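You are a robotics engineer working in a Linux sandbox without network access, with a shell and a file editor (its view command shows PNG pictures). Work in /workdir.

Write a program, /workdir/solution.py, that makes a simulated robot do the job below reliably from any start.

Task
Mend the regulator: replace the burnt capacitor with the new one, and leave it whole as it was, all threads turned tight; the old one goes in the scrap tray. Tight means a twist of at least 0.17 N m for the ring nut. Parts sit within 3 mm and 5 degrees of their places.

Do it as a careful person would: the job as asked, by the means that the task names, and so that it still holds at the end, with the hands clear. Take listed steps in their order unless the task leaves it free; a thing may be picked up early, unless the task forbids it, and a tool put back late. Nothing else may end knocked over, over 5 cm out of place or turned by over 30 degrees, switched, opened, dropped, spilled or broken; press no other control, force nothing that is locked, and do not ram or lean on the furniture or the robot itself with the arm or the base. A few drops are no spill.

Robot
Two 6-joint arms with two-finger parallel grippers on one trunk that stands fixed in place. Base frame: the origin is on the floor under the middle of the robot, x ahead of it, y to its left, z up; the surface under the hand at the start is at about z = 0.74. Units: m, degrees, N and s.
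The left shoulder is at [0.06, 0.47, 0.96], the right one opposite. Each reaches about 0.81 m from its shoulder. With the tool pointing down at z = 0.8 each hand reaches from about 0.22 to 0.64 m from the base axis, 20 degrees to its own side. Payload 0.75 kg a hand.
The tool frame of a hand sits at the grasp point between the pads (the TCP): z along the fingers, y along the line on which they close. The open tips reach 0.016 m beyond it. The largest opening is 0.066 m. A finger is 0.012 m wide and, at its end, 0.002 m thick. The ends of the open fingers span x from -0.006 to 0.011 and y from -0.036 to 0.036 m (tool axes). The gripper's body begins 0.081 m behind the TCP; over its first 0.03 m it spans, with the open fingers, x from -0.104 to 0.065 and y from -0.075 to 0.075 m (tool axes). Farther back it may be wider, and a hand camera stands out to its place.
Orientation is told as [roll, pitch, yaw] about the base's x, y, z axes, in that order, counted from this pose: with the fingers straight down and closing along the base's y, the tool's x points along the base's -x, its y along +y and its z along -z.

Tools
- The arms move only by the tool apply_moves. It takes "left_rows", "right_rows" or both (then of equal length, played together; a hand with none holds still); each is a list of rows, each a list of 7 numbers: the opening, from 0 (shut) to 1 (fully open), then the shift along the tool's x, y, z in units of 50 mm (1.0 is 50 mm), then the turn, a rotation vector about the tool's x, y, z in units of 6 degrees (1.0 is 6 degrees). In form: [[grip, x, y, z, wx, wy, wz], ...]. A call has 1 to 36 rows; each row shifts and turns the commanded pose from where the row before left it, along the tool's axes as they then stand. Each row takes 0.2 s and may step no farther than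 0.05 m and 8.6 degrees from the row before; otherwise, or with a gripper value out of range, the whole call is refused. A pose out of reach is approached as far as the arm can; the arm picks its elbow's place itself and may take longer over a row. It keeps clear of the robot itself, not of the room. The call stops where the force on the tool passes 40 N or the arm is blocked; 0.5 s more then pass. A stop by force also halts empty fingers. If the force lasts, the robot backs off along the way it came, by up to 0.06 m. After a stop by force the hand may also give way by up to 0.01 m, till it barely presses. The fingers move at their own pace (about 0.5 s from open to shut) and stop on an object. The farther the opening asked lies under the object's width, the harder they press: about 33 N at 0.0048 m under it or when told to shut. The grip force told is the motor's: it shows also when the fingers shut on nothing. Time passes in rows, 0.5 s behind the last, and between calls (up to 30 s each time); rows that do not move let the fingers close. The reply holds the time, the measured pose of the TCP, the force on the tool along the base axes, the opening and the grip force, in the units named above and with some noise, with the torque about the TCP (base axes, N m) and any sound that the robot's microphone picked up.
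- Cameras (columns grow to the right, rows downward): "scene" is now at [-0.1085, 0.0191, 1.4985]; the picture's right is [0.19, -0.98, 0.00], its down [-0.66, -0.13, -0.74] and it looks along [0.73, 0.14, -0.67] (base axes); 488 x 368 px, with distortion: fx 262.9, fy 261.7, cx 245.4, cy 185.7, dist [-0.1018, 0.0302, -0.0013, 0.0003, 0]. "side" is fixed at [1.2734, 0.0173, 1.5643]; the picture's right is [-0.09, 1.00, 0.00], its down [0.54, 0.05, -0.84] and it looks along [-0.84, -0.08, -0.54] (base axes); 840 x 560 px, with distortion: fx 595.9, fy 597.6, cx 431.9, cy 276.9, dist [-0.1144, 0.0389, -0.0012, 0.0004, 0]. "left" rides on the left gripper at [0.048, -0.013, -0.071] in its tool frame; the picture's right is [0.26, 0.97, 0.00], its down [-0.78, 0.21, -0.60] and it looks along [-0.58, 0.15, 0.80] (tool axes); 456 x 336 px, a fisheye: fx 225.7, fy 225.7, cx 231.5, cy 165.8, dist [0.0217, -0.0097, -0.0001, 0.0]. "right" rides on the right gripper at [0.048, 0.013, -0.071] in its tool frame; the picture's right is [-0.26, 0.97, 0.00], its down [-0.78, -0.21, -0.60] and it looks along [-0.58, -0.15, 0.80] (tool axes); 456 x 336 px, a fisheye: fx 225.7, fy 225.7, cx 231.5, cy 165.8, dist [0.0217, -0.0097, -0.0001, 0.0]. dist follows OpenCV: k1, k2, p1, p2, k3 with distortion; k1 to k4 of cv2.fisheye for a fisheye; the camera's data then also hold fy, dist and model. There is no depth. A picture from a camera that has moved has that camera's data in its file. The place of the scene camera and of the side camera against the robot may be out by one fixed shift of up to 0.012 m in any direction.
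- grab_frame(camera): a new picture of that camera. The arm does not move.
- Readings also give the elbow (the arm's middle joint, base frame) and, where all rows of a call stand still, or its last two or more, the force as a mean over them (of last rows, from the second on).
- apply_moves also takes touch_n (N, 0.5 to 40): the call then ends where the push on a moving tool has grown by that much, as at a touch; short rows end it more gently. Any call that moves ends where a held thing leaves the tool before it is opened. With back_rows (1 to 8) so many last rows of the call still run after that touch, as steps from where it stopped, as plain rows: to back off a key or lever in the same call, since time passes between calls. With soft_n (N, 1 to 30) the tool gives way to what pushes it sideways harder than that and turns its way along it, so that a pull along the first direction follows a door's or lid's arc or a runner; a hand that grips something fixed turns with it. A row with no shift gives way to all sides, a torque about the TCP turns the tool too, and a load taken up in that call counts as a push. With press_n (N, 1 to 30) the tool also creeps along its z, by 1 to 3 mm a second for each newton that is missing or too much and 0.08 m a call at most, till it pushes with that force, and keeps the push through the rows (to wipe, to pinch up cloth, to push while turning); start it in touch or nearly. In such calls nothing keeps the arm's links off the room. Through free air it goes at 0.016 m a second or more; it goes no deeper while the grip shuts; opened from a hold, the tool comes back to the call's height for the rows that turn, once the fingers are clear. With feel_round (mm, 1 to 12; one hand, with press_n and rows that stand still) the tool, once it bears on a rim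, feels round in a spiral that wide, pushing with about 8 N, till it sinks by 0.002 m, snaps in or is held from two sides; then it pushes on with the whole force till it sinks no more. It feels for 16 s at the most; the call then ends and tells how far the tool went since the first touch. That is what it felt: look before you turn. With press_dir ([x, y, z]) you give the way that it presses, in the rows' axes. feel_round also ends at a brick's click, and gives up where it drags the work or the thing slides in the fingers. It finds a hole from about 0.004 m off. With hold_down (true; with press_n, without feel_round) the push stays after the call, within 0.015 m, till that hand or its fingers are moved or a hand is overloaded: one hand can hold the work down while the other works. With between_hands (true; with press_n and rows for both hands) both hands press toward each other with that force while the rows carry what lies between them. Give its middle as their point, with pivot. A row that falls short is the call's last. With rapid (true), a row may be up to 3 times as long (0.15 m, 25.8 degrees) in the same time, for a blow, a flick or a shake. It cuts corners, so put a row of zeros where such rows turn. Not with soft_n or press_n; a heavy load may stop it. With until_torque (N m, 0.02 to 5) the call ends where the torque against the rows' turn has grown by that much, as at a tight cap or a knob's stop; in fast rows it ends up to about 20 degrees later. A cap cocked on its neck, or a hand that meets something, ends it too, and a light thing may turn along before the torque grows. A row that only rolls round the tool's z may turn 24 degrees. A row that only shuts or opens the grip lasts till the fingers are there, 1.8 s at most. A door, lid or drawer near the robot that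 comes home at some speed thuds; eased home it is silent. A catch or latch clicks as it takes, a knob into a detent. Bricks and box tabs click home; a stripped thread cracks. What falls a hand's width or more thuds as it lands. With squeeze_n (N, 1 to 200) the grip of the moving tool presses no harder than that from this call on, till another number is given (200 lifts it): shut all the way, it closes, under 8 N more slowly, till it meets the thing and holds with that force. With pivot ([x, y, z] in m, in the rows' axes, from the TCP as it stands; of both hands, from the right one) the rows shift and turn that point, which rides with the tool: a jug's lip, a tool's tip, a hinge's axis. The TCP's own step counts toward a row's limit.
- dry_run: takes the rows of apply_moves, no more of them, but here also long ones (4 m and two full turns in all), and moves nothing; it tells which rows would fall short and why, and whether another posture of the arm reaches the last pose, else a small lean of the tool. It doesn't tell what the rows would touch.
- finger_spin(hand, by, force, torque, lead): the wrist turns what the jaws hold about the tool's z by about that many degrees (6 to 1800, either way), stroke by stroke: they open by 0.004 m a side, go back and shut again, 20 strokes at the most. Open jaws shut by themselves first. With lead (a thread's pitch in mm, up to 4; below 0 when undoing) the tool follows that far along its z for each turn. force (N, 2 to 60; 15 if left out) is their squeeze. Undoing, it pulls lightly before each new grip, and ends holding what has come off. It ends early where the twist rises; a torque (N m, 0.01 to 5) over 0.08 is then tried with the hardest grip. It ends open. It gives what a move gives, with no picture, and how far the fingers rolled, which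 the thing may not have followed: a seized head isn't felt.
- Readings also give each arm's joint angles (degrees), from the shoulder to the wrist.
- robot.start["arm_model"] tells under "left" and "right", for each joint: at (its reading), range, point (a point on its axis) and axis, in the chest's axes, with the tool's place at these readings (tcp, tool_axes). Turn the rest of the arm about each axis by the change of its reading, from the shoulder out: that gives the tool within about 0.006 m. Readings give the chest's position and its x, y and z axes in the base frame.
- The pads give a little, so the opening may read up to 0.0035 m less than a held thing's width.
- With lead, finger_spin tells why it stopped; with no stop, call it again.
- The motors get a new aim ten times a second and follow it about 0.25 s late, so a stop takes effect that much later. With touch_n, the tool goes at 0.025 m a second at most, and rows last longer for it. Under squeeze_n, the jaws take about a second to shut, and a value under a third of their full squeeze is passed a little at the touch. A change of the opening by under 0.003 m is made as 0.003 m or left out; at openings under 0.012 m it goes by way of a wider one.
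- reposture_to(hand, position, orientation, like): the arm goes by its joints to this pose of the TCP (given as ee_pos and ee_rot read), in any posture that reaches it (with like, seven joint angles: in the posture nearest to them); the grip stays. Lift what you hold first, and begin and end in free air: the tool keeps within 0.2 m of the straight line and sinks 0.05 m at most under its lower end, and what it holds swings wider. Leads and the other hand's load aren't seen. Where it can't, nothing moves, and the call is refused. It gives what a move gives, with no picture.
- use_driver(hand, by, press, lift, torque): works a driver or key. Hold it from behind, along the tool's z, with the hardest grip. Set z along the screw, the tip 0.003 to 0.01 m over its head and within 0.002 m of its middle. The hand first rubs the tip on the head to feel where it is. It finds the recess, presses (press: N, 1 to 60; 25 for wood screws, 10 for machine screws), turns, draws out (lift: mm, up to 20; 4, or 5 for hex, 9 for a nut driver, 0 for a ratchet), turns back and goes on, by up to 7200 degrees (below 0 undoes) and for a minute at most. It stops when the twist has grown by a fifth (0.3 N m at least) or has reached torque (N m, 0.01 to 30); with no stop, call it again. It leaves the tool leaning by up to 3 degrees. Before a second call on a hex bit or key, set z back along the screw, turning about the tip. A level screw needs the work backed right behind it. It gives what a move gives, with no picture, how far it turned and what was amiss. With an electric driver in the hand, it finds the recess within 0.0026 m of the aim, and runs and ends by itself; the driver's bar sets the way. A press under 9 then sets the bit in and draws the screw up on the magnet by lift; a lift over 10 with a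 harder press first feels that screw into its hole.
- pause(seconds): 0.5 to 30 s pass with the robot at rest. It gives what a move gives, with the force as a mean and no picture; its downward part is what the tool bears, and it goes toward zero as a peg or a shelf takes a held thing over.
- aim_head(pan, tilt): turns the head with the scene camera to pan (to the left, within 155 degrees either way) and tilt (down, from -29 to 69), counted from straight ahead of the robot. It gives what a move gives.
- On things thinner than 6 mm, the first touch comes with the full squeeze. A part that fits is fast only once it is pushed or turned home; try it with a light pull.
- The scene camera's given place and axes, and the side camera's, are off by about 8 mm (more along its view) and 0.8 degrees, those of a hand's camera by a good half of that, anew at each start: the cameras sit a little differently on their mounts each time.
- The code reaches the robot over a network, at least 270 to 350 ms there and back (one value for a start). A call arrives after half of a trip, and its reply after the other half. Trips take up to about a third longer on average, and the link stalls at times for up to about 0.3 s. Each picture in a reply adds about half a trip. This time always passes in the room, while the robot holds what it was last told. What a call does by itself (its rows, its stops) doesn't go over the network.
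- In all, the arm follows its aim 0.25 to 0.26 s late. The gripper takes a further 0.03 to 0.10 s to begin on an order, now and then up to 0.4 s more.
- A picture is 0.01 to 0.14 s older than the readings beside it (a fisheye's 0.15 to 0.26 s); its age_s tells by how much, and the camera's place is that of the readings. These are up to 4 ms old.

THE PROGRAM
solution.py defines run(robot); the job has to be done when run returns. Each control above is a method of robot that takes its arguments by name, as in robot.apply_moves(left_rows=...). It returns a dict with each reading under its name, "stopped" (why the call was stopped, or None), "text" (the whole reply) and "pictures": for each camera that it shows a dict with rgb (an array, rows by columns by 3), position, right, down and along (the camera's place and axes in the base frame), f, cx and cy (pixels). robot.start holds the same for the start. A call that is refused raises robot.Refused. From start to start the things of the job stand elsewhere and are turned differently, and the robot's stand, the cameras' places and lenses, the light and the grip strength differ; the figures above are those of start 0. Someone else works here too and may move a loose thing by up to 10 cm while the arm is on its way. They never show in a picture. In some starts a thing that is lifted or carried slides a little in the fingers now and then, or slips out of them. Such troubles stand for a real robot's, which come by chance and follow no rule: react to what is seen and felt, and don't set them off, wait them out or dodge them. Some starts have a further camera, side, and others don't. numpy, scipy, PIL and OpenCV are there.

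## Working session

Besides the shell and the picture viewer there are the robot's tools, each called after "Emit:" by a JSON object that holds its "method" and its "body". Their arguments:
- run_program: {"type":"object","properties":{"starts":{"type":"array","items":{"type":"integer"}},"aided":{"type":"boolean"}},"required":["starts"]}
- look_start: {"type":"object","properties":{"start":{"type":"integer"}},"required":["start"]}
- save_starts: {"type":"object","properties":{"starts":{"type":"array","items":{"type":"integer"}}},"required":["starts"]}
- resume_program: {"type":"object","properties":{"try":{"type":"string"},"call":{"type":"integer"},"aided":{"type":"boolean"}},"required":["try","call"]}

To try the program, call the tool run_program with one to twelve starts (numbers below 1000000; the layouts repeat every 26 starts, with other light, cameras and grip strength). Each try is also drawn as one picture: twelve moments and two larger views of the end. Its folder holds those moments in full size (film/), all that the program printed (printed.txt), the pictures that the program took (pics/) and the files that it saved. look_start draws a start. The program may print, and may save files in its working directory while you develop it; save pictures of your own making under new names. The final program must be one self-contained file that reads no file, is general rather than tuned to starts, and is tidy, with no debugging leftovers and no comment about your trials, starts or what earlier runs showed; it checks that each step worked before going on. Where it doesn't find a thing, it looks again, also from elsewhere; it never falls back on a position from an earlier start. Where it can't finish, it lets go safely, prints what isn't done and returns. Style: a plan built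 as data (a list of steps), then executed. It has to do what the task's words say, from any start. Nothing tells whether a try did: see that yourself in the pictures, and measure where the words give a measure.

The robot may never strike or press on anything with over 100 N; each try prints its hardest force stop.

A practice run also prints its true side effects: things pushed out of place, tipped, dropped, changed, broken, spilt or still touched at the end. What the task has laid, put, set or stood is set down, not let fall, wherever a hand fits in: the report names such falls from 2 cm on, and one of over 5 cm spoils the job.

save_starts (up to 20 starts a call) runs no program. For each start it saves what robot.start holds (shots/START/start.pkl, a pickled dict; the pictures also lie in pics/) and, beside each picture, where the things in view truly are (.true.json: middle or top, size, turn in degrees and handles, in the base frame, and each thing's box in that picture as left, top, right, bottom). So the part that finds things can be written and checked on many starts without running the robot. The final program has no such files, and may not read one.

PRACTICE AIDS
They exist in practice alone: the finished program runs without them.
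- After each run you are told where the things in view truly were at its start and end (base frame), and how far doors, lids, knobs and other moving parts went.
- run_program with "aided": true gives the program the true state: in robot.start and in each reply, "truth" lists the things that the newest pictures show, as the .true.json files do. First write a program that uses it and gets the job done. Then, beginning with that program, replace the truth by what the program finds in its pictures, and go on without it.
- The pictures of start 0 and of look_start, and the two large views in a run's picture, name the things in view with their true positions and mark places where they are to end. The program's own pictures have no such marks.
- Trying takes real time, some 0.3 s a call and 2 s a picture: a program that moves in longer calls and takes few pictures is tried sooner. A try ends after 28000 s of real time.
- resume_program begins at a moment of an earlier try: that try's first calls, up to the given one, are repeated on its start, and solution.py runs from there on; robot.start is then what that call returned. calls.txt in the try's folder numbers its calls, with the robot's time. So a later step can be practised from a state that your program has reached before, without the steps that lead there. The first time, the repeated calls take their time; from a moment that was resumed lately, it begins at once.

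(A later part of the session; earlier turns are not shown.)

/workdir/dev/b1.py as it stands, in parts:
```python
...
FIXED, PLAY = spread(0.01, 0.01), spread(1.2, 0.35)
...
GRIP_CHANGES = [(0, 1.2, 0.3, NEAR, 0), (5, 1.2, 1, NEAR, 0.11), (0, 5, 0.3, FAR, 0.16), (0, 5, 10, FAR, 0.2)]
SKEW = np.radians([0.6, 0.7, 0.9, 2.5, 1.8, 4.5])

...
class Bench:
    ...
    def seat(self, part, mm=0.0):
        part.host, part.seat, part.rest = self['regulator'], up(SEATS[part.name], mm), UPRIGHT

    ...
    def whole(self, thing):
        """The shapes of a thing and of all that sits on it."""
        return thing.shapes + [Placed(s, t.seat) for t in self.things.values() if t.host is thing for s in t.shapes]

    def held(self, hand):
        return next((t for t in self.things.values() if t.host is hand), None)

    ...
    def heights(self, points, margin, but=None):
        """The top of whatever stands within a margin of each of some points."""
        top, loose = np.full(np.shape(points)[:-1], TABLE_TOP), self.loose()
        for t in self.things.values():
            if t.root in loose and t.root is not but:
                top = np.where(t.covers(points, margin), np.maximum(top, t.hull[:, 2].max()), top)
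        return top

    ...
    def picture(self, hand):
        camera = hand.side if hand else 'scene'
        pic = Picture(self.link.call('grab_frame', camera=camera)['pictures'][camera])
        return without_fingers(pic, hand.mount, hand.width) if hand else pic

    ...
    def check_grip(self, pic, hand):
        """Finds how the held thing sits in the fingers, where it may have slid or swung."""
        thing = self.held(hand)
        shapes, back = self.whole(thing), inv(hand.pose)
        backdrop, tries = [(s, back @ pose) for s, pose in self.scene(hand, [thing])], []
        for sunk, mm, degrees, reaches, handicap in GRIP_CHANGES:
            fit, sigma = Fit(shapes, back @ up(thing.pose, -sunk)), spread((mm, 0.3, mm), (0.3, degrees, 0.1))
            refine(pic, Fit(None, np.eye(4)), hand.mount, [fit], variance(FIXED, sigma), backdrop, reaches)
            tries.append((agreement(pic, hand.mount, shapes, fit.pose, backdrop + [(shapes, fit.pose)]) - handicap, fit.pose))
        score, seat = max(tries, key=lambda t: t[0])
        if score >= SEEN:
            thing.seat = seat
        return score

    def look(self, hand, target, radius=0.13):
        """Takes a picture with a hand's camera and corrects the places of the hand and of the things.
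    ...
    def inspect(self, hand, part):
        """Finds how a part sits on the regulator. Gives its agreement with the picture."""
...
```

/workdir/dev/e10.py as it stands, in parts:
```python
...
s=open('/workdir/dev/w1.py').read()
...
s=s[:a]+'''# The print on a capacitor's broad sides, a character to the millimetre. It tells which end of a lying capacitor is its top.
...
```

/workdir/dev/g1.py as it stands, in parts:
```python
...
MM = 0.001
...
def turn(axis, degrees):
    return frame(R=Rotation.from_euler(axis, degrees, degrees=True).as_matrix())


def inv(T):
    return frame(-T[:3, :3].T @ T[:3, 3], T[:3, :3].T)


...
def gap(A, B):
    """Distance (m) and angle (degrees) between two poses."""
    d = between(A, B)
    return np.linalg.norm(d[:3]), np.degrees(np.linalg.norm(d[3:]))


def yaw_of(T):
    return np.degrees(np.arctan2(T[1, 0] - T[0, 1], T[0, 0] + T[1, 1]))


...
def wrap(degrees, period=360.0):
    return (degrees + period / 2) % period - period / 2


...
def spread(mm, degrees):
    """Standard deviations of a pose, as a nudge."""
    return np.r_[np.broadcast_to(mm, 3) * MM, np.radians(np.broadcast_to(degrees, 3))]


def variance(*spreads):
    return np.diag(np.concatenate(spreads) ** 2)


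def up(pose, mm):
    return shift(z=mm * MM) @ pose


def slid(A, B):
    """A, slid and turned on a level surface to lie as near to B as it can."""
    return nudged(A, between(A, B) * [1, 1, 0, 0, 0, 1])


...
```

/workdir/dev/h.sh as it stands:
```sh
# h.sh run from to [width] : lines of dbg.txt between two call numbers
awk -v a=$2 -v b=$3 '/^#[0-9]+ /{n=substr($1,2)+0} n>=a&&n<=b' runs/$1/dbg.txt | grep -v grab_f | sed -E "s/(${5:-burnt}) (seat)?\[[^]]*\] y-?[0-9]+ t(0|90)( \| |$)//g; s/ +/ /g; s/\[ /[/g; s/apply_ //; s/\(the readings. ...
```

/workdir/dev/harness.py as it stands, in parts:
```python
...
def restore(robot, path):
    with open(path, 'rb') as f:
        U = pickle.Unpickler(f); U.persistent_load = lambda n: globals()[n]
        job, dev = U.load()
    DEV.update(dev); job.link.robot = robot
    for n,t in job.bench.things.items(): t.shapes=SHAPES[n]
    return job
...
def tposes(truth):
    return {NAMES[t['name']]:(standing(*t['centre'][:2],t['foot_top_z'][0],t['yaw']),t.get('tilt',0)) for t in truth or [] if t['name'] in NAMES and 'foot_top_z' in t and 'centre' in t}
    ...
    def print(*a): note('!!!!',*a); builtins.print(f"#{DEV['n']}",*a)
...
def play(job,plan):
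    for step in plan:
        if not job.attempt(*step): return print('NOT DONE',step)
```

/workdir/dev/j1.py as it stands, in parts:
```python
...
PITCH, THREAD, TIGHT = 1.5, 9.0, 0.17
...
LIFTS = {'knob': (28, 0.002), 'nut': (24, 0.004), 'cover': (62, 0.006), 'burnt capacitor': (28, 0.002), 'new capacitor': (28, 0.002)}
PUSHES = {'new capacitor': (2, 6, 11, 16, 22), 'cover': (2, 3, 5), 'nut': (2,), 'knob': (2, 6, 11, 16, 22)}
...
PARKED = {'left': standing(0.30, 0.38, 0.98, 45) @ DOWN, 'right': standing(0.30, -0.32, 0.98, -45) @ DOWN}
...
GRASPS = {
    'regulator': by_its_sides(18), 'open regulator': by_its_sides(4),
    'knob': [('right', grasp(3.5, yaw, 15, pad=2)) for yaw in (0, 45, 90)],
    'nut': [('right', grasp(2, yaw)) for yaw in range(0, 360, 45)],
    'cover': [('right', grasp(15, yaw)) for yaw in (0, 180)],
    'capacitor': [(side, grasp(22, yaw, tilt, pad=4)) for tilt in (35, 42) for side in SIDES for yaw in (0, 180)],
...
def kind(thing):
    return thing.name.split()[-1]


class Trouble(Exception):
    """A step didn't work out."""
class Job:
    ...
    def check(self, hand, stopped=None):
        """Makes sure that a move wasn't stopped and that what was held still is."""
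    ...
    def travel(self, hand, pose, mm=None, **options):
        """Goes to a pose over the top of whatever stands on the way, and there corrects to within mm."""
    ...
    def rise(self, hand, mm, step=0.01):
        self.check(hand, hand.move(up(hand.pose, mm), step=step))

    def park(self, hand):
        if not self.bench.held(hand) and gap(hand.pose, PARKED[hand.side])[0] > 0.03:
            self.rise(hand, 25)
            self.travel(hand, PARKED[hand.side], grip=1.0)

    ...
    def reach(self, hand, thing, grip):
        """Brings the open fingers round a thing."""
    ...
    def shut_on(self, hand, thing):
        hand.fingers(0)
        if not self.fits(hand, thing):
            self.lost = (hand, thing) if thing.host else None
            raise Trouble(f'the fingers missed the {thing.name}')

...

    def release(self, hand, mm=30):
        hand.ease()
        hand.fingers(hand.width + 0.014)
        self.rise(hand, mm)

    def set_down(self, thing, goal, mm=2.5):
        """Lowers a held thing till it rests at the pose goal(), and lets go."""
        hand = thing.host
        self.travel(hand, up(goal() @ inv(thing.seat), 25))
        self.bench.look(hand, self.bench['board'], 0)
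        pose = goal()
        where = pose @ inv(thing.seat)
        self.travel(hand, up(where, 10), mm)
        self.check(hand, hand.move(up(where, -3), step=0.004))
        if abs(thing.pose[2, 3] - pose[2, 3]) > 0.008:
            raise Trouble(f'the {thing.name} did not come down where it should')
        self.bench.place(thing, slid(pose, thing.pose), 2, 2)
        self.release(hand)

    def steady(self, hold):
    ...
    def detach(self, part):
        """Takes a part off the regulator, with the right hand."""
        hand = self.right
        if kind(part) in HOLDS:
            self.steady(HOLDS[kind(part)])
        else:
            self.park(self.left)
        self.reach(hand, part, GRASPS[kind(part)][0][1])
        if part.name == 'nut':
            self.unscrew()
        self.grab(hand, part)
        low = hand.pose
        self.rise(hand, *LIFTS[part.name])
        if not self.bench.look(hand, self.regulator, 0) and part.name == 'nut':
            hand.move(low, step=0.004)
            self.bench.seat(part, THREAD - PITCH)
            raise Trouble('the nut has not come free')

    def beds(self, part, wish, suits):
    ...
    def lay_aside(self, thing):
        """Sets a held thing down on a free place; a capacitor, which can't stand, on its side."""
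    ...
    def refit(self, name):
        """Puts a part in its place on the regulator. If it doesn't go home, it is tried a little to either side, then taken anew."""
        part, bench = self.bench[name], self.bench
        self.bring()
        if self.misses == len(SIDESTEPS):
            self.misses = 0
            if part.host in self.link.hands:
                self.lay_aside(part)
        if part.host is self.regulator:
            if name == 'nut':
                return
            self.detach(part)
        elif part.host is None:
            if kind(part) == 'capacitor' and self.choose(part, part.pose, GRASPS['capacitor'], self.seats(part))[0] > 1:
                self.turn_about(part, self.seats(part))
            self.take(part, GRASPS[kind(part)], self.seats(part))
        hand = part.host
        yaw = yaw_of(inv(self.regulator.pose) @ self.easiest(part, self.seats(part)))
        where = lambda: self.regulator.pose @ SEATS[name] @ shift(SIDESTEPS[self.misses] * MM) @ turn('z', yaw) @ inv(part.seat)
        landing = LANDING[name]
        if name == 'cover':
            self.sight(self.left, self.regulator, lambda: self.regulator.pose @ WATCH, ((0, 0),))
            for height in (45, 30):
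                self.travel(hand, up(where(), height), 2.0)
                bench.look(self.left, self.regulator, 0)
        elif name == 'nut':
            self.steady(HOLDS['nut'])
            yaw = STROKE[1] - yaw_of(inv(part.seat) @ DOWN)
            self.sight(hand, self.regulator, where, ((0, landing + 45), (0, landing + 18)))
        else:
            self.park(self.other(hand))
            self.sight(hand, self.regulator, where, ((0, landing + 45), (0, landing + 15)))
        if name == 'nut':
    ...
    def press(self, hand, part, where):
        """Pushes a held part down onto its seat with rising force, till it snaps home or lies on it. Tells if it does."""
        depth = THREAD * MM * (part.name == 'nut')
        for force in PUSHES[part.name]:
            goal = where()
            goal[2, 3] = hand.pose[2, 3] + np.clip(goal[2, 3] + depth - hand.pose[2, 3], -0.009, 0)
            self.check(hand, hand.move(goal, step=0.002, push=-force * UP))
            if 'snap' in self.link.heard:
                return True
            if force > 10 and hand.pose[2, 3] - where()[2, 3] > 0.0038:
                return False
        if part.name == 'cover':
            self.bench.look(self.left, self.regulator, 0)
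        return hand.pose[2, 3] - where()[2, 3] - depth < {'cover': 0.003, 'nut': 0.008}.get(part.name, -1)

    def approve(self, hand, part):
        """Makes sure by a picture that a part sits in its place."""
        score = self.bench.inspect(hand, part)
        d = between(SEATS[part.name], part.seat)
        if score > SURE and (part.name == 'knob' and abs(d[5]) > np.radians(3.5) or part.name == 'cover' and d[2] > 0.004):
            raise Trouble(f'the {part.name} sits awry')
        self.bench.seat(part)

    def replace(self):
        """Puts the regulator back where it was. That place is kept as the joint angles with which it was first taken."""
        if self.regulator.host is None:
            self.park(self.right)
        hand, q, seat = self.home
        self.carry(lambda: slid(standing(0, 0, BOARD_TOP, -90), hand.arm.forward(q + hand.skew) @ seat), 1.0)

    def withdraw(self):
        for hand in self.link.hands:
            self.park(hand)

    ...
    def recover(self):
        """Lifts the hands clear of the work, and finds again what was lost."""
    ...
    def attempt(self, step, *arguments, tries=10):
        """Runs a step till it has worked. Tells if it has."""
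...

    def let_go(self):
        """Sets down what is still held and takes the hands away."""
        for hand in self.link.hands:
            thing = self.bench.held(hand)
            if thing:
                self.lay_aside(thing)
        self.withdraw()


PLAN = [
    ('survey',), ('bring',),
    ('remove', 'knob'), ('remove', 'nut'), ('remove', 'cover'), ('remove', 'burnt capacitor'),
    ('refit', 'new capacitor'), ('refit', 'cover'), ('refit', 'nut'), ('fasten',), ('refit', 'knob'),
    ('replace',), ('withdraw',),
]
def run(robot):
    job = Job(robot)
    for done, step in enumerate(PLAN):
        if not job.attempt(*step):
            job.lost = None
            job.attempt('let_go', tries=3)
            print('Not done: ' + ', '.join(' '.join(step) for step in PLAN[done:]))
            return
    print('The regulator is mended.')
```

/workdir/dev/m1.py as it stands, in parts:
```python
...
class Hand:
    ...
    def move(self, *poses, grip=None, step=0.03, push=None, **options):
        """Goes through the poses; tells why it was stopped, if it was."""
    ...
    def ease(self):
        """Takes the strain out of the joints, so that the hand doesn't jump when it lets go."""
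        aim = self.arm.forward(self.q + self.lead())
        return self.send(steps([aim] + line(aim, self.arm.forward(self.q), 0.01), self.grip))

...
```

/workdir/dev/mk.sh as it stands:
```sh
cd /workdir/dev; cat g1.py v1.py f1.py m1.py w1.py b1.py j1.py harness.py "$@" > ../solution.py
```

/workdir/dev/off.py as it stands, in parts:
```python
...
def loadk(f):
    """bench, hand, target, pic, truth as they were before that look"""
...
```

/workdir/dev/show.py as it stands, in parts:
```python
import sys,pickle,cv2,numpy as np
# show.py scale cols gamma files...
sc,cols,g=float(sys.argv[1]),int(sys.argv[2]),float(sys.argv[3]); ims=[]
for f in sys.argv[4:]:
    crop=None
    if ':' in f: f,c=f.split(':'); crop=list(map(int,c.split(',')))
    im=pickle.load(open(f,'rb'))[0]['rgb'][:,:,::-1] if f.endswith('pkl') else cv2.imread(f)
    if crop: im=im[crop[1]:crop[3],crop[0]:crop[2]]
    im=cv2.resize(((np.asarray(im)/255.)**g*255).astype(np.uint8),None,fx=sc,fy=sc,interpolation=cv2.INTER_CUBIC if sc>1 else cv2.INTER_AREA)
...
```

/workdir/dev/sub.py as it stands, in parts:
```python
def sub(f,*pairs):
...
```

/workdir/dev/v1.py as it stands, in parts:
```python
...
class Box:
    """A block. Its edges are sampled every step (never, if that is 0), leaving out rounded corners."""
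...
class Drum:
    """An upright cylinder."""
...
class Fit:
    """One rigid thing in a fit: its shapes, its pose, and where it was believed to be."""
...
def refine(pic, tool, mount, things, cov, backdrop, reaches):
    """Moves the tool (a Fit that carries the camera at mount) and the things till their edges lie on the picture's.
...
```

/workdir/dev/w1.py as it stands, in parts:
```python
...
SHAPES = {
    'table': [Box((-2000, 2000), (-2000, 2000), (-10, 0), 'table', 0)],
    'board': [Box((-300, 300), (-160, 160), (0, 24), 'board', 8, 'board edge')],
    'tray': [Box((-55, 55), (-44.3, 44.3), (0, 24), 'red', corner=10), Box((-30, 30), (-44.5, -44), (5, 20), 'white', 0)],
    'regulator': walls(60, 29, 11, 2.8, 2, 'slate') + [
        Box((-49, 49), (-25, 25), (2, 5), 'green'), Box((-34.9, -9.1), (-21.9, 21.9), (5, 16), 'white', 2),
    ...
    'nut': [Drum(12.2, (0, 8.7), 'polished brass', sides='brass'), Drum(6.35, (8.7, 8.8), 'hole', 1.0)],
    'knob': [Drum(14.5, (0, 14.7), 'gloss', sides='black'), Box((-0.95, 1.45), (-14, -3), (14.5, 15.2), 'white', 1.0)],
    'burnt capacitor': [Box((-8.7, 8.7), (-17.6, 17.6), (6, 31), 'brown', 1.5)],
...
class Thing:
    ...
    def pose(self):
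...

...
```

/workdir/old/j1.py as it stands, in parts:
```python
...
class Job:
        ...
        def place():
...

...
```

```bash
cd /workdir; python - <<'EOF'
import glob,re,numpy as np
for d in sorted(glob.glob('runs/03[0-4]_*')):
    try: T=open(d+'/dbg.txt').read()
    except: continue
    if 'mended' not in T: continue
    R=re.findall(r'regul \[\s*(-?\d+)\s+(-?\d+)\s+(-?\d+)\] y(-?\d+)',T)
    print(d,R[0],R[-1])
    break
EOF
ls runs/034_start35; grep -n "replace" runs/034_start35/dbg.txt; n=$(grep -A1 "===== replace" runs/034_start35/dbg.txt | tail -1 | cut -d' ' -f1 | tr -d '#');  sh dev/h.sh 034_start35 6 16 200 'burnt|new c|nut|knob|cover'; sh dev/h.sh 034_start35 $n 900 200 'burnt|new c|nut|knob|cover'
```

```text
runs/030_start0 ('442', '215', '764', '-90') ('442', '222', '786', '-89')
calls.txt
ck_006_survey.pkl
ck_027_bring.pkl
ck_049_removeknob.pkl
ck_193_removenut.pkl
ck_213_removecove.pkl
ck_244_removeburn.pkl
ck_270_refitnew .pkl
ck_301_refitcove.pkl
ck_329_refitnut.pkl
ck_448_fasten.pkl
ck_475_refitknob.pkl
ck_506_replace.pkl
ck_508_withdraw.pkl
dbg.txt
film
film.png
k_008.pkl
k_010.pkl
k_020.pkl
k_029.pkl
k_034.pkl
k_036.pkl
k_042.pkl
k_044.pkl
k_052.pkl
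k_057.pkl
k_059.pkl
k_070.pkl
k_095.pkl
k_120.pkl
k_145.pkl
k_171.pkl
k_184.pkl
k_186.pkl
k_197.pkl
k_199.pkl
k_206.pkl
k_208.pkl
k_215.pkl
k_222.pkl
k_224.pkl
k_234.pkl
k_237.pkl
k_239.pkl
k_249.pkl
k_251.pkl
k_259.pkl
k_261.pkl
k_270.pkl
k_272.pkl
k_274.pkl
k_283.pkl
k_286.pkl
k_288.pkl
k_297.pkl
k_301.pkl
k_303.pkl
k_305.pkl
k_312.pkl
k_319.pkl
k_321.pkl
k_334.pkl
k_347.pkl
k_360.pkl
k_373.pkl
k_386.pkl
k_399.pkl
k_413.pkl
k_429.pkl
k_436.pkl
k_452.pkl
k_454.pkl
k_462.pkl
k_464.pkl
k_475.pkl
k_479.pkl
k_481.pkl
k_495.pkl
l_008.jpg
l_010.jpg
l_020.jpg
l_029.jpg
l_034.jpg
l_036.jpg
l_042.jpg
l_044.jpg
l_052.jpg
l_057.jpg
l_059.jpg
l_070.jpg
l_095.jpg
l_120.jpg
l_145.jpg
l_171.jpg
l_184.jpg
l_186.jpg
l_197.jpg
l_199.jpg
l_206.jpg
l_208.jpg
l_215.jpg
l_222.jpg
l_224.jpg
l_234.jpg
l_237.jpg
l_239.jpg
l_249.jpg
l_251.jpg
l_259.jpg
l_261.jpg
l_270.jpg
l_272.jpg
l_274.jpg
l_283.jpg
l_286.jpg
l_288.jpg
l_297.jpg
l_301.jpg
l_303.jpg
l_305.jpg
l_312.jpg
l_319.jpg
l_321.jpg
l_334.jpg
l_347.jpg
l_360.jpg
l_373.jpg
l_386.jpg
l_399.jpg
l_413.jpg
l_429.jpg
l_436.jpg
l_452.jpg
l_454.jpg
l_462.jpg
l_464.jpg
l_475.jpg
l_479.jpg
l_481.jpg
l_495.jpg
pics
printed.txt
solution.py
644:===== replace ()
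683:== checkpoint 506 replace
 T: regul [492 115 764] y-90 t0
 search board [595.8 111.3 740. ][0. 0. -90.3] 0.6 0.5s
 search regulator [521.1 111.1 764. ][0. 0. -90.5] 0.69 1.5s
 search tray [522.2 -129.7 764. ][0. 0. -90.] 0.72 0.3s
 search new capacitor [509.1 -31.2 764. ][0. 0. -91.9] 0.86 1.4s
== checkpoint 6 survey
===== bring ()
#7 t=21.6 L17 [524.5 134.9 887.3][0.2 24.4 89.7] F[-15.5 8. 0.9] T[-2 -30 7] w66.0 g0 
 T: regul [492 115 764] y-90 t0
 search regulator [492.2 111.4 764. ][0. 0. -88.4] 0.74 5.3s
 look left regulator True {'board': 0.66, 'regul': 0.79} eps [0.1 -0.1 -0.2 0.1 -0. 0. ] rel [5.7 26.6 -4.8 1.6 2.5 -2.2] err [6.1 8.8 0.3]
#9 t=30.6 L7 [496.7 124.6 854.5][-0.5 25.5 90.1] F[0.9 -1.8 4.4] T[18 20 -14] w66.0 g0 
 T: regul [492 115 764] y-90 t0
 look left regulator True {'board': 0.68, 'regul': 0.92} eps [-0. -0.1 -0.2 0. 0.1 -0. ] rel [0.1 -0.1 -0.3 -0.2 -0. -0.1] err [5.7 9.2 0.3]
#11 t=33.2 L4 [495.9 127. 845.8][0.2 25.1 90.2] F[-2.5 1.3 4.1] T[4 30 -6] w66.0 g0 
#12 t=34.8 L4 [498.9 130. 845.6][-0.2 24.9 90.4] F[0.4 -1.5 -0.8] T[-13 -11 13] w66.0 g0 
#13 t=36.7 L4 [498.4 129.9 846. ][-0. 24.9 90.5] F[-3.7 2.3 -3.3] T[1 -29 7] w66.0 g0 
#14 t=39.1 L8 [496.4 129.4 795. ][0.4 24.9 90.3] F[1.2 -0.1 4.4] T[15 21 -17] w66.0 g0 
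#15 t=40.7 L4 [496.2 129.3 793.7][0.1 25. 90.2] F[9.6 -4.5 -4. ] T[7 10 -13] w66.0 g0 
#16 t=42.4 L4 [497. 128.9 795.6][0.1 24.9 90.2] F[5.8 -2.8 -5.6] T[12 18 -16] w66.0 g0 
#476 t=895.6 R6 [311.2 -69.7 881.5][0.1 14.7 -88. ] F[0.6 2. -7.9] T[34 -16 -6] w43.0 g0 
#477 t=899.7 R15 [299.6 -319.1 983.9][0.5 0.1 -45.1] F[7.3 5.7 0.1] T[20 -28 -6] w66.0 g0 
#478 t=904.4 L19 [314.5 -20. 864.2][-0.2 8.8 91. ] F[-8.4 14.2 -0.3] T[-20 -25 0] w65.5 g0 
 T: regul [308 -33 740] y-88 t0
 look left regulator True {'board': 0.81, 'regul': 0.91} eps [0.2 0.2 0.6 -0.1 0.1 -0. ] rel [0.1 0.9 1. 0.1 -0.1 -0.1] err [5.4 2.7 -0.3]
#480 t=907.2 L5 [315.1 -28.9 824.6][-0.2 9.5 92. ] F[-0.8 1.7 3.4] T[30 9 -13] w65.5 g0 
 T: regul [308 -33 740] y-88 t0
 look left regulator True {'board': 0.84, 'regul': 0.89} eps [0.2 0.1 0.4 -0. 0.2 0.1] rel [0.1 -0.2 -0.2 -0.1 0.1 0. ] err [5.6 2.9 -0.2]
#482 t=909.8 L4 [312.5 -28.8 821. ][0.2 9.7 92. ] F[10.1 -17.9 -4.4] T[28 7 -2] w65.5 g0 
#483 t=911.4 L4 [312.2 -29.3 822.9][0. 9.9 91.8] F[9.3 -17. -4.9] T[11 21 4] w65.5 g0 
#484 t=913.0 L4 [313. -30.7 824.6][-0.2 10.3 91.8] F[3.1 -6.9 -6. ] T[-18 -3 8] w65.5 g0 
#485 t=914.7 L4 [312.9 -29.7 826.4][-0.2 9.8 91.3] F[-6.5 10.7 -0.8] T[-27 -9 5] w65.5 g0 
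#486 t=916.3 L4 [311.7 -28.1 822.5][0. 9.8 91.7] F[1.3 -0.5 3.2] T[15 17 -7] w65.5 g0 
#487 t=917.9 L4 [312.9 -28.7 821.8][0. 9.7 91.9] F[-6.7 12.1 1.5] T[24 14 -1] w65.5 g0 
#488 t=920.4 L8 [315.1 -28.1 773.1][-0.1 9.9 92. ] F[1.7 -1.9 4.7] T[23 18 -4] w65.5 g0 
#489 t=922.0 L4 [314.6 -27.7 773. ][0. 9.8 91.9] F[-2.4 7.3 1.4] T[-21 -20 1] w65.5 g0 
#490 t=923.6 L4 [314.8 -28.4 773.2][-0.1 10. 91.9] F[-5.9 11.2 2.7] T[8 16 0] w65.5 g0 
#491 t=925.3 L4 [314.1 -29.8 773.4][-0.2 10. 91.9] F[-6.7 14.2 2. ] T[-30 -8 7] w65.5 g0 
#492 t=927.0 L1 [314. -29.9 773.3][-0.3 9.9 91.9] F[-6. 14. 2.6] T[-33 0 9] w56.8 g33 
#493 t=929.3 L7 [313.5 -29.5 787. ][-0.2 9.6 92.1] F[6.7 -12.9 -11.2] T[-26 -10 4] w56.8 g33 
#494 t=933.0 L14 [492.3 119.9 810.8][1.1 9.5 90.8] F[-12.3 8.7 -0.1] T[-2 -24 0] w56.8 g32 
 T: cover seat[0 0 0] y0 t1 | new c seat[0 -1 1] y0 t1 | knob seat[0 0 0] y0 t1 | regul [488 115 776] y-90 t1
 grip regulator 0.72 moved [-0.2 0. -0.1 0.3 0.1 0. ] seat [-5.9 0. 32.7]
 look left board True {'board': 0.83} eps [0. 0. 0. 0. -0. 0.] rel [0.1 -0.1 -0.4 0.2 0.1 -0. ] err [4.4 3.6 0.4]
#496 t=936.0 L4 [494.9 117.4 804. ][0.3 9.6 90.1] F[0.2 0. 1.2] T[13 30 2] w56.8 g32 
#497 t=937.6 L4 [496.7 121.4 804.3][0.6 9.5 90.2] F[-0.9 0.7 -6.7] T[-6 -22 0] w56.8 g33 
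#498 t=939.3 L4 [495.7 122. 802.2][0.5 9.5 90.6] F[18.9 -12.5 -9. ] T[19 20 -10] w56.8 g33 
#499 t=940.9 L4 [495. 122.6 801.7][0.7 9.5 90.8] F[3.5 -2.9 -9.5] T[-14 -27 4] w56.8 g33 
#500 t=942.5 L4 [493.2 118.9 803.3][0.6 9.7 90.7] F[1.6 -1.2 -8.8] T[-11 -17 3] w56.8 g33 
#501 t=944.2 L4 [493.6 118.8 805.1][0.5 9.6 90.1] F[0. 0.3 -9.9] T[-4 -31 1] w56.8 g33 
#502 t=945.8 L4 [495.7 119.9 805.5][0.3 9.8 90.2] F[-1.2 0.7 -8.4] T[-11 -25 2] w56.8 g33 
#503 t=947.8 L6 [495.3 120.9 796.9][0.2 9.9 90.9] F[0. 0.1 12.7] T[47 3 -6] w56.8 g33 
#504 t=949.4 L3 [499.1 118.4 801.3][-0.5 10.2 90.9] F[5.1 -4.1 -3.9] T[6 28 3] w56.8 g33 
#505 t=950.4 L1 [500.2 117.8 801.4][-0.8 10.5 90.8] F[6.3 -4.6 -4.8] T[-12 -7 8] w66.0 g0 
#506 t=952.6 L7 [498.1 118.6 829.5][-0.3 10.3 90.9] F[2.6 -1.1 -7.9] T[-23 -19 5] w66.0 g0 
== checkpoint 506 replace
===== withdraw ()
#507 t=954.6 L6 [498.5 119.1 853.4][-0.4 10.2 91.1] F[1.8 -1.5 -7.6] T[-21 -17 5] w66.0 g0 
#508 t=958.9 L17 [300.7 379.3 982.1][-1.3 -0.1 44.9] F[8. -3.9 -0.1] T[-20 -25 3] w66.0 g0 
== checkpoint 508 withdraw
!!!! The regulator is mended.
```

```bash
cd /workdir; python - <<'EOF'
import glob,re,numpy as np
np.set_printoptions(suppress=True,precision=1)
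for d in sorted(glob.glob('runs/03[1-4]_*')):
    try: T=open(d+'/dbg.txt').read()
    except: continue
    if 'mended' not in T: continue
    def rows(S): return [(np.array(m[2].split(),float),np.array(m[4].split(),float),float(m[5]),m[1]) for m in re.finditer(r"apply_ t=\S+ (L\d+) \[(.*?)\]\[(.*?)\] F\[(.*?)\].*? w(\S+)",S)]
    R=rows(T[T.index('===== replace'):T.index('===== withdraw')])
    B=rows(T[T.index('===== bring'):T.index('===== remove')])
    g=[r for r in B if r[2]<60][0]
    print(d[5:],'first',g[0],'| above',R[-5][0]-g[0],'down',R[-4][0]-g[0],R[-4][1],'ease',R[-3][0]-g[0],'open',R[-2][0]-g[0], len(R))
EOF
```

```text
031_start12 first [540.6 213.2 797.1] | above [-1.2  1.5  7.5] down [ 0.6  1.6 -0.1] [-7.1  3.8  7.7] ease [0.6 1.5 0.1] open [1.  1.6 0.5] 18
031_start13 first [444.5 158.4 798.7] | above [-3.1  0.3  8.4] down [-2.8 -0.3 -0.9] [-0.3  2.4 13.3] ease [-0.9 -1.8  0.3] open [ 0.  -2.   1.1] 20
031_start14 first [552.6 177.5 795. ] | above [-1.8 -7.7 10.2] down [-0.9 -5.7  0.9] [ 0.4  0.4 11.4] ease [-0.7 -6.   0.8] open [ 0.  -6.1  1.1] 21
031_start16 first [447.9  66.8 798. ] | above [-2.5 -5.   9.8] down [-2.  -3.7 -0.4] [-3.   4.   7.4] ease [-1.7 -4.4  0.2] open [-1.2 -4.5  0.3] 22
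031_start18 first [495.6 124.5 798.1] | above [-3.9 -8.2 10.3] down [-5.2 -6.4 -0.1] [-7.   6.   9.3] ease [-4.  -6.9  1.3] open [-3.7 -6.9  1.5] 17
031_start19 first [438.   62.1 796.4] | above [-0.6  3.9  9.9] down [-1.2  5.3 -0.9] [-12.2  12.3  10.4] ease [-0.2  4.8 -0.7] open [ 0.3  4.5 -0.4] 23
031_start21 first [440.4  71.9 797.9] | above [-2.6 -4.1  8.1] down [-2.9 -3.4 -0.2] [-0.5  1.4 11.1] ease [-2.1 -3.8  0.8] open [-1.2 -4.7  1.9] 17
031_start9 first [497.  122.1 799.3] | above [-0.1 -3.1  7.9] down [-0.9 -2.5 -1.7] [-3.5  2.9  8.6] ease [-0.8 -2.7 -1.5] open [-0.7 -3.4 -1.1] 17
032_start15 first [496.3 123.8 798. ] | above [-4.9 -5.4  5.1] down [-4.7 -4.5 -2.7] [-3.2  3.5  8.4] ease [-4.5 -4.5 -2.6] open [-2.9 -5.3 -0.6] 24
032_start17 first [446.1 114.7 797.2] | above [-0.9 -0.3  7.6] down [-0.2 -0.3 -1.4] [0.5 0.1 9.7] ease [ 0.8 -0.5 -1.4] open [ 1.8 -1.1 -1. ] 18
032_start20 first [453.  119.8 796.5] | above [-4.6 -2.6 10.7] down [-2.9 -1.3  0.3] [-3.7  2.1  7.9] ease [-2.  -1.8  0. ] open [-1.8 -1.7  0. ] 17
032_start22 first [439.3 112.4 797.8] | above [1.9 2.4 9.1] down [ 1.5  3.8 -0.4] [-0.8  2.   9.9] ease [ 2.   4.  -0.2] open [2.9 4.3 0.1] 14
032_start23 first [434.1  60.5 797.9] | above [1.7 0.7 8.2] down [ 2.6  0.  -0.7] [ 0.7 -0.5  7.5] ease [ 4.3 -1.3  2.1] open [ 4.9 -1.6  2.2] 17
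032_start24 first [438.  125.5 796.8] | above [ 1.  -5.2 11.2] down [ 0.8 -4.2  0.9] [-5.8  4.2  8.3] ease [ 0.8 -4.2  1.3] open [ 1.1 -4.9  1.4] 17
032_start25 first [436.1 106.6 799.2] | above [1.7 6.1 7.9] down [ 1.4  6.2 -1.1] [-0.7  0.4  9.3] ease [ 1.7  6.  -0.9] open [ 1.9  5.6 -0.6] 21
034_start26 first [448.2 214.7 797. ] | above [-0.9 -2.9 11. ] down [-2.8 -2.4  0.5] [-10.1   6.4  15.3] ease [-0.9 -2.5  0.3] open [-0.4 -2.7  0.5] 17
034_start27 first [439.7  18.3 796.4] | above [ 1.4 -0.2  6.5] down [ 0.8 -1.6 -2.2] [-2.6  2.1  9.4] ease [ 2.2 -2.8 -0.6] open [ 2.  -3.  -0.2] 19
034_start28 first [490.8 160.2 798.5] | above [-1.   1.2  7.7] down [-0.2  1.5 -2.6] [-2.7  0.7 10.4] ease [ 0.8  1.  -1.9] open [ 0.9  0.  -1.2] 15
034_start29 first [494.7 116.7 795.6] | above [-1.5 -4.4  9.1] down [-2.6 -2.9  1.3] [-8.8  8.3 17. ] ease [ 0.1 -3.   1.9] open [ 1.  -3.5  4.1] 18
034_start30 first [443.2 122.8 796.8] | above [ 1.9 -4.7  9.3] down [ 2.  -3.4  0.5] [-3.3  3.1  5.6] ease [ 2.3 -3.6  0.5] open [ 3.2 -3.1  0.5] 18
034_start32 first [548.9 218.7 797. ] | above [-3.7 -7.  10.5] down [-4.3 -5.6 -0.9] [ 0.   0.6 13.1] ease [-1.5 -6.2 -1. ] open [-1.1 -5.7 -0.5] 19
034_start33 first [440.9 159.1 797.2] | above [2.  3.8 9.2] down [ 2.   4.6 -0.2] [-6.6  6.3  7.7] ease [ 2.8  3.9 -0.1] open [ 3.   3.2 -0.1] 18
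034_start34 first [544.3 172.4 795.1] | above [1.1 4.  9.3] down [ 1.1  5.  -1.3] [-10.1   4.4   7.3] ease [ 1.2  4.9 -1.3] open [ 1.4  5.2 -1.3] 15
034_start35 first [497.6 128.6 796.1] | above [-1.9 -8.7  9.4] down [-2.3 -7.7  0.8] [ 0.   0.1 12.7] ease [  1.5 -10.2   5.2] open [  2.6 -10.8   5.3] 26
034_start36 first [443.4  63.8 799.3] | above [-0.6  1.   7.4] down [ 0.4  1.1 -1.2] [ 0.8 -0.9  8. ] ease [ 0.5  1.  -1. ] open [ 1.7 -0.5 -0.8] 22
034_start5 first [487.2 165.4 797.2] | above [ 0.7 -1.7 10.4] down [ 0.1 -1.   0.6] [-2.3  1.2 13.6] ease [ 1.8 -2.3  1.6] open [ 3.  -2.7  2.1] 19
```

```bash
cd /workdir; mkdir -p dev/bak034; cp dev/{g1,v1,f1,m1,w1,b1,j1,harness}.py dev/bak034/; cat dev/sub.py; cd dev; python - <<'EOF'
from sub import sub
sub('b1.py',
"""            fit, sigma = Fit(shapes, back @ up(thing.pose, -sunk)), spread((mm, 0.3, mm), (0.3, degrees, 0.1))
            refine(pic, Fit(None, np.eye(4)), hand.mount, [fit], variance(FIXED, sigma), backdrop, reaches)
""",
"""            fit, cov = Fit(shapes, back @ up(thing.pose, -sunk)), variance(FIXED, spread((mm, 0.3, mm), (0.3, degrees, 0.1)))
            cov[-3:, -3:] += np.outer(spin, spin)
            refine(pic, Fit(None, np.eye(4)), hand.mount, [fit], cov, backdrop, reaches)
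""",
"""        shapes, back = self.whole(thing), inv(hand.pose)
""",
"""        shapes, back = self.whole(thing), inv(hand.pose)
        spin = thing.seat[:3, 2] * np.radians(SPIN.get(thing.name, 0))
""",
"""SKEW = np""","""SPIN = {'knob': 6}  # degrees by which a round thing may turn between the pads
SKEW = np""",
'where it may have slid or swung."""','where it may have slid, swung or turned."""')
EOF
cat > t43.py <<'EOF'
exec(open('/workdir/dev/off.py').read())
import glob
for d in sorted(glob.glob('/workdir/runs/03[1-4]_*')):
    out=[]
    for f in sorted(glob.glob(d+'/k_*.pkl')):
        data,side,target,a,before,*_=pickle.load(open(f,'rb'))
        if before['knob'][0]!=side or before['nut'][0]!='regulator' or before['new capacitor'][0]!='regulator': continue
        b,hand,t,pic,tp=loadk(f); k=b['knob']; was=k.seat
        truth=tposes(pickle.load(open(f,'rb'))[6])
        y0=yaw_of(k.pose); s=b.check_grip(pic,hand); y1=yaw_of(k.pose)
        out.append(f"{f[-7:-4]} s{s:.2f} old {wrap(y0-yaw_of(truth['knob'][0])):+.1f} new {wrap(y1-yaw_of(truth['knob'][0])):+.1f}")
    print(d[14:],' | '.join(out))
EOF
python t43.py
```

```text
def sub(f,*pairs):
    s=open('/workdir/dev/'+f).read()
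    for a,b in zip(pairs[::2],pairs[1::2]):
        assert a in s,(f,a)
        s=s.replace(a,b)
    open('/workdir/dev/'+f,'w').write(s)
031_start12 460 s0.89 old -0.3 new +1.8 | 462 s0.85 old -0.6 new +0.8
031_start13 772 s0.83 old -1.6 new +0.7 | 774 s0.75 old -1.4 new +0.4
031_start14 503 s0.86 old -0.2 new +1.9 | 505 s0.81 old -0.2 new +0.8
031_start15 
031_start16 483 s0.81 old -0.4 new +3.0 | 485 s0.83 old -0.4 new +1.5
031_start17 
031_start18 687 s0.81 old +0.2 new +2.0 | 689 s0.84 old +0.3 new +1.6
031_start19 473 s0.83 old +0.3 new +2.2 | 475 s0.85 old -0.2 new +1.1
031_start20 
031_start21 723 s0.85 old -0.6 new +2.3 | 725 s0.73 old -0.8 new +1.1
031_start5 
031_start9 475 s0.73 old +0.3 new +2.0 | 477 s0.72 old -0.0 new +1.5
032_start15 461 s0.81 old +0.4 new +2.8 | 463 s0.74 old +0.3 new +2.5
032_start17 454 s0.83 old -1.3 new +0.5 | 456 s0.76 old -0.2 new +1.6
032_start20 456 s0.81 old -0.9 new +1.1 | 458 s0.74 old -0.1 new +1.9
032_start22 455 s0.81 old -0.5 new +1.8 | 457 s0.72 old -0.4 new +1.9
032_start23 455 s0.83 old -0.5 new +1.5 | 457 s0.76 old -0.1 new +1.9
032_start24 561 s0.84 old +0.6 new +3.0 | 563 s0.81 old -0.1 new +2.5
032_start25 455 s0.84 old -0.8 new +1.8 | 457 s0.75 old -0.7 new +1.4
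032_start5 
033_start24 
034_start26 447 s0.66 old -0.3 new +2.2 | 449 s0.65 old -0.3 new +2.2
034_start27 458 s0.85 old -0.1 new +2.2 | 460 s0.74 old +0.6 new +2.9
034_start28 471 s0.65 old -0.3 new +2.0 | 473 s0.64 old -0.4 new +2.1
034_start29 524 s0.84 old -0.1 new +1.2 | 526 s0.74 old -0.3 new +1.4
034_start30 465 s0.86 old +0.2 new +2.2 | 467 s0.70 old +0.9 new +2.7
034_start31 450 s0.84 old -5.9 new +1.6 | 452 s0.77 old -6.3 new +1.5 | 480 s0.76 old +0.4 new +2.3 | 484 s0.67 old -0.2 new -5.8 | 486 s0.86 old -0.8 new -1.6 | 488 s0.31 old -14.5 new -24.8 | 490 s0.29 old -12.2 new -12.2 | 492 s0.28 old -13.5 new -13.5 | 494 s0.28 old -8.5 new -8.5 | 496 s0.34 old -12.7 new -22.7 | 498 s0.59 old -13.4 new -9.4 | 500 s0.68 old -13.3 new -9.4 | 502 s0.72 old -12.7 new -8.1 | 504 s0.73 old -12.6 new -8.1 | 506 s0.78 old -12.7 new -8.3 | 508 s0.67 old -12.4 new -7.9 | 510 s0.70 old -13.0 new -8.2 | 512 s0.78 old -7.5 new -3.0 | 514 s0.71 old -13.1 new -8.5 | 516 s0.77 old -13.4 new -8.9 | 518 s0.66 old -12.3 new -7.6 | 520 s0.68 old -12.6 new -7.4 | 522 s0.70 old -12.8 new -7.7 | 524 s0.79 old -13.0 new -8.0 | 526 s0.67 old -12.2 new -7.2 | 528 s0.67 old -12.4 new -7.0 | 550 s0.49 old -8.7 new -6.1
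034_start32 464 s0.85 old -0.5 new +0.9 | 466 s0.86 old -0.3 new +0.9
034_start33 449 s0.82 old -0.1 new +1.8 | 451 s0.71 old -0.3 new +1.1
034_start34 549 s0.78 old +1.6 new +2.8 | 551 s0.79 old +1.4 new +2.3
034_start35 462 s0.91 old +0.2 new +1.1 | 464 s0.95 old -0.2 new +0.8
034_start36 466 s0.87 old -1.0 new +1.8 | 468 s0.74 old -0.5 new +2.3
034_start5 485 s0.87 old +0.6 new +2.2 | 487 s0.78 old -0.1 new +1.8
```

```bash
cd /workdir/dev; cat > t44.py <<'EOF'
exec(open('/workdir/dev/off.py').read())
import glob
G=[];I=[]
for d in sorted(glob.glob('/workdir/runs/03[24]_*')):
    if d.endswith('start31'): continue
    fs=sorted(glob.glob(d+'/k_*.pkl')); last=None
    for f in fs:
        data,side,target,a,before,*_=pickle.load(open(f,'rb'))
        if before['knob'][0]==side and before['nut'][0]=='regulator' and before['new capacitor'][0]=='regulator': G.append(f); last=f
        elif last: I.append(f); last=None
body=SHAPES['knob'][0]
for x,y,z in (((-0.95,1.45),(-14,-3),(14.5,15.2)),((-1.2,1.2),(-14,-3),(14.5,15.2)),((-1.2,1.2),(-14,-3),(14.5,15.6)),((-1.05,1.35),(-14,-3),(14.5,15.2))):
    SHAPES['knob'][1]=Box(x,y,z,'white',1.0)
    g=[];s=[]
    for f in G[::2]+G[1::2]:
        b,hand,t,pic,tp=loadk(f); k=b['knob']; truth=tposes(pickle.load(open(f,'rb'))[6])
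        sc=b.check_grip(pic,hand); g.append((wrap(yaw_of(k.pose)-yaw_of(truth['knob'][0])),sc))
    for f in I:
        b,hand,t,pic,tp=loadk(f); k=b['knob']; truth=tposes(pickle.load(open(f,'rb'))[6])
        sc=b.inspect(hand,k); s.append((wrap(yaw_of(k.seat)-yaw_of(inv(truth['regulator'][0])@truth['knob'][0])),sc))
    builtins.print(x,y,z,'grip %.2f %.2f sd %.2f'%(*np.mean(g,0),np.std(g,0)[0]),'inspect %.2f %.2f sd %.2f'%(*np.mean(s,0),np.std(s,0)[0]))
EOF
time python t44.py
```

```text
(-0.95, 1.45) (-14, -3) (14.5, 15.2) grip 1.86 0.79 sd 0.63 inspect -0.14 0.83 sd 0.59
(-1.2, 1.2) (-14, -3) (14.5, 15.2) grip 3.60 0.78 sd 0.64 inspect 1.08 0.84 sd 0.58
(-1.2, 1.2) (-14, -3) (14.5, 15.6) grip 3.02 0.78 sd 0.58 inspect 0.89 0.83 sd 0.57
(-1.05, 1.35) (-14, -3) (14.5, 15.2) grip 2.56 0.78 sd 0.63 inspect 0.35 0.83 sd 0.59
real	0m40.424s
user	0m40.247s
sys	0m0.367s
```

```bash
cd /workdir/dev; python - <<'EOF'
s=open('t44.py').read()
import re
s=re.sub(r"for x,y,z in .*\n.*\n","""for h,x,y,z in ((14.7,(-1.2,1.2),(-14,-3),(15.5,16)),(14.7,(-1.2,1.2),(-14,-3),(16,16.4)),(15.2,(-1.2,1.2),(-14,-3),(15.6,16.2)),(14.7,(-1.1,1.3),(-13.5,-3),(15.7,16)),(14.7,(-1.2,1.2),(-13,-3),(16,16.4))):
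    SHAPES['knob'][:]=[Drum(14.5, (0, h), 'gloss', sides='black'),Box(x,y,z,'white',1.0)]
""",s,1).replace("print(x,","print(h,x,")
open('t44.py','w').write(s)
EOF
python t44.py; cd ..; python dev/show.py 5 2 0.7 runs/034_start30/k_467.pkl:160,70,300,200 runs/034_start30/k_465.pkl:160,70,300,200
```

```text
14.7 (-1.2, 1.2) (-14, -3) (15.5, 16) grip 2.28 0.80 sd 0.58 inspect 0.53 0.81 sd 0.54
14.7 (-1.2, 1.2) (-14, -3) (16, 16.4) grip 1.49 0.80 sd 0.56 inspect 0.17 0.81 sd 0.53
15.2 (-1.2, 1.2) (-14, -3) (15.6, 16.2) grip 2.90 0.80 sd 0.60 inspect 0.83 0.82 sd 0.53
14.7 (-1.1, 1.3) (-13.5, -3) (15.7, 16) grip 1.39 0.80 sd 0.57 inspect -0.02 0.82 sd 0.51
14.7 (-1.2, 1.2) (-13, -3) (16, 16.4) grip 1.49 0.80 sd 0.56 inspect 0.19 0.82 sd 0.50<stdin>:3: DeprecationWarning: 'count' is passed as positional argument
```

View /workdir/v/a.png

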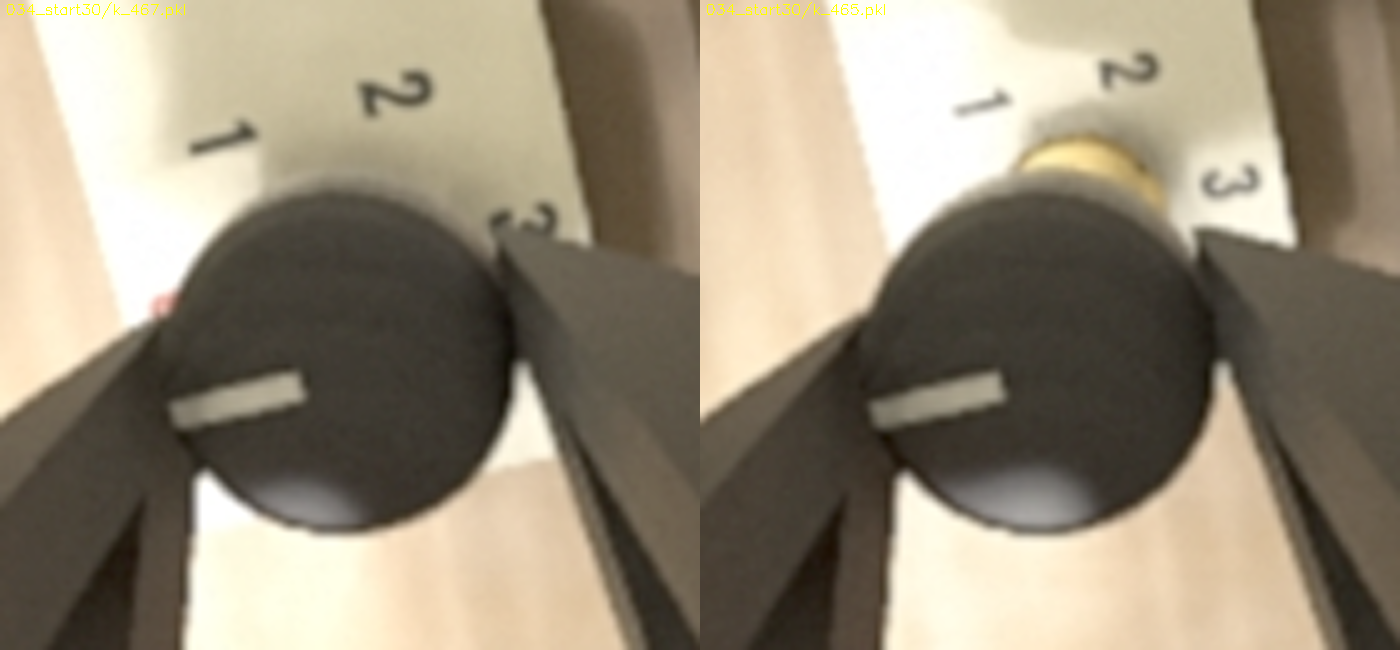

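```bash
cd /workdir/dev; python - <<'EOF'
s=open('t44.py').read()
import re
s=re.sub(r"for h,x,y,z in .*\n","""for h,x,y,z in ((14.7,(-0.95,1.45),(-14,-3),(14.5,15.2)),(14.7,(-1.1,1.3),(-13.5,-3),(16,16.4)),(14.7,(-1.0,1.4),(-13.5,-3),(15.8,16.2)),):
    SPIN['knob']=6*(z[0]>15)
""",s,count=1).replace(",sc))\n    for f in I",",sc,*k.seat[:3,3]*1e3))\n    for f in I").replace("'grip %.2f %.2f sd %.2f'","'grip %.2f %.2f seat %.2f %.2f %.2f sd %.2f'")
open('t44.py','w').write(s)
EOF
python t44.py
```

```text
14.7 (-0.95, 1.45) (-14, -3) (14.5, 15.2) grip -0.10 0.76 seat 1.72 -0.12 18.46 sd 0.60 inspect -0.14 0.83 sd 0.59
14.7 (-1.1, 1.3) (-13.5, -3) (16, 16.4) grip 0.81 0.80 seat 1.85 -0.03 18.46 sd 0.55 inspect -0.31 0.82 sd 0.52
14.7 (-1.0, 1.4) (-13.5, -3) (15.8, 16.2) grip 0.47 0.80 seat 1.87 -0.03 18.45 sd 0.55 inspect -0.65 0.82 sd 0.53
```

```bash
cd /workdir/dev; python - <<'EOF'
from sub import sub
sub('w1.py',"Box((-0.95, 1.45), (-14, -3), (14.5, 15.2), 'white', 1.0)","Box((-1.0, 1.4), (-13.5, -3), (15.8, 16.2), 'white', 1.0)")
sub('j1.py',
"""        if not self.bench.held(hand) and gap(hand.pose, PARKED[hand.side])[0] > 0.03:
""","""        \"\"\"Takes a hand out of the way, after it has set down what it holds.\"\"\"
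        if self.bench.held(hand):
            self.lay_aside(self.bench.held(hand))
        if gap(hand.pose, PARKED[hand.side])[0] > 0.03:
""",
"""        low = hand.pose
        self.rise(hand, *LIFTS[part.name])
        if not self.bench.look(hand, self.regulator, 0) and part.name == 'nut':
            hand.move(low, step=0.004)
            self.bench.seat(part, THREAD - PITCH)
            raise Trouble('the nut has not come free')
""","""        low, (mm, step) = hand.pose, LIFTS[part.name]
        stopped = hand.move(up(low, mm), step=step)
        popped, risen = 'pop' in self.link.heard, gap(low, hand.pose)[0] > mm * MM / 2
        self.check(hand)
        left_behind = self.bench.look(hand, self.regulator, 0) or part.name == 'cover'
        if stopped or not risen or not (popped or left_behind):
            hand.move(low, step=0.004)
            self.bench.seat(part, (THREAD - PITCH) * (part.name == 'nut'))
            raise Trouble(f'the {part.name} has not come free')
""",
"""    def release(self, hand, mm=30):
        hand.ease()
""","""    def release(self, hand, mm=30, ease=True):
        if ease:
            hand.ease()
""",
"""        self.bench.place(thing, slid(pose, thing.pose), 2, 2)
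        self.release(hand)
""","""        self.bench.place(thing, slid(pose, thing.pose), 2, 2)
        self.release(hand, ease=thing is not self.regulator)
""",
"""            if name == 'nut':
                return
            self.detach(part)
""","""            if name == 'nut':
                return
            if name == 'knob':
                return self.straighten(part)
            self.detach(part)
""",
"""            for height in (45, 30):
                self.travel(hand, up(where(), height), 2.0)
""","""            self.travel(hand, up(where(), 45))
            bench.check_grip(bench.picture(hand), hand)
            for height in (45, 30):
                self.travel(hand, up(where(), height), 2.0)
""",
"""        depth = THREAD * MM * (part.name == 'nut')
        for force in PUSHES[part.name]:
""","""        depth, heights = THREAD * MM * (part.name == 'nut'), []
        for force in PUSHES[part.name]:
""",
"""            if force > 10 and hand.pose[2, 3] - where()[2, 3] > 0.0038:
                return False
""","""            heights.append(hand.pose[2, 3] - where()[2, 3])
            if force > 10 and (heights[-1] > 0.0038 or kind(part) == 'capacitor' and heights[0] - heights[-1] < 0.0012):
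                return False
""",
"{'cover': 0.003, 'nut': 0.008}","{'cover': 0.006, 'nut': 0.008}",
"""    def approve(self, hand, part):
""","""    def straighten(self, knob):
        \"\"\"Turns a knob that sits awry till it points as it did.\"\"\"
        hand = self.right
        self.park(self.left)
        self.reach(hand, knob, GRASPS['knob'][0][1])
        self.shut_on(hand, knob)
        centre = inv(hand.pose) @ knob.pose
        self.check(hand, hand.move(knob.pose @ turn('z', -yaw_of(knob.seat)) @ inv(centre)))
        self.bench.seat(knob)
        self.release(hand, 45)
        self.approve(hand, knob)

    def approve(self, hand, part):
""",
"""    def let_go(self):
        \"\"\"Sets down what is still held and takes the hands away.\"\"\"
        for hand in self.link.hands:
            thing = self.bench.held(hand)
            if thing:
                self.lay_aside(thing)
        self.withdraw()

""","",
"job.attempt('let_go', tries=3)","job.attempt('withdraw', tries=3)")
EOF
grep -n "return False$" -A6 j1.py | tail -12
```

```text
501-        return hand.pose[2, 3] - where()[2, 3] - depth < {'cover': 0.006, 'nut': 0.008}.get(part.name, -1)
502-
503-    def straighten(self, knob):
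504-        """Turns a knob that sits awry till it points as it did."""
--
557:        return False
558-
559-
560-PLAN = [
561-    ('survey',), ('bring',),
562-    ('remove', 'knob'), ('remove', 'nut'), ('remove', 'cover'), ('remove', 'burnt capacitor'),
563-    ('refit', 'new capacitor'), ('refit', 'cover'), ('refit', 'nut'), ('fasten',), ('refit', 'knob'),
```

```bash
cd /workdir; cat > dev/x3.py <<'EOF'
def run(robot):
    job=restore(robot,'/workdir/runs/034_start31/ck_464_trouble.pkl')
    job.recover()
    play(job,PLAN[10:])
EOF
sh dev/mk.sh x3.py; grep -h "slipped out" runs/0[23]*/printed.txt /dev/null | sed -E 's/^#[0-9]+ //' | sort | uniq -c; grep -l "slipped out" runs/0[23]*/printed.txt; ls -d runs/0[23]* | wc -l
```

```text
      1 bring: the regulator slipped out of the fingers
      1 refit nut: the nut slipped out of the fingers
runs/032_start24/printed.txt
runs/034_start5/printed.txt
58
```

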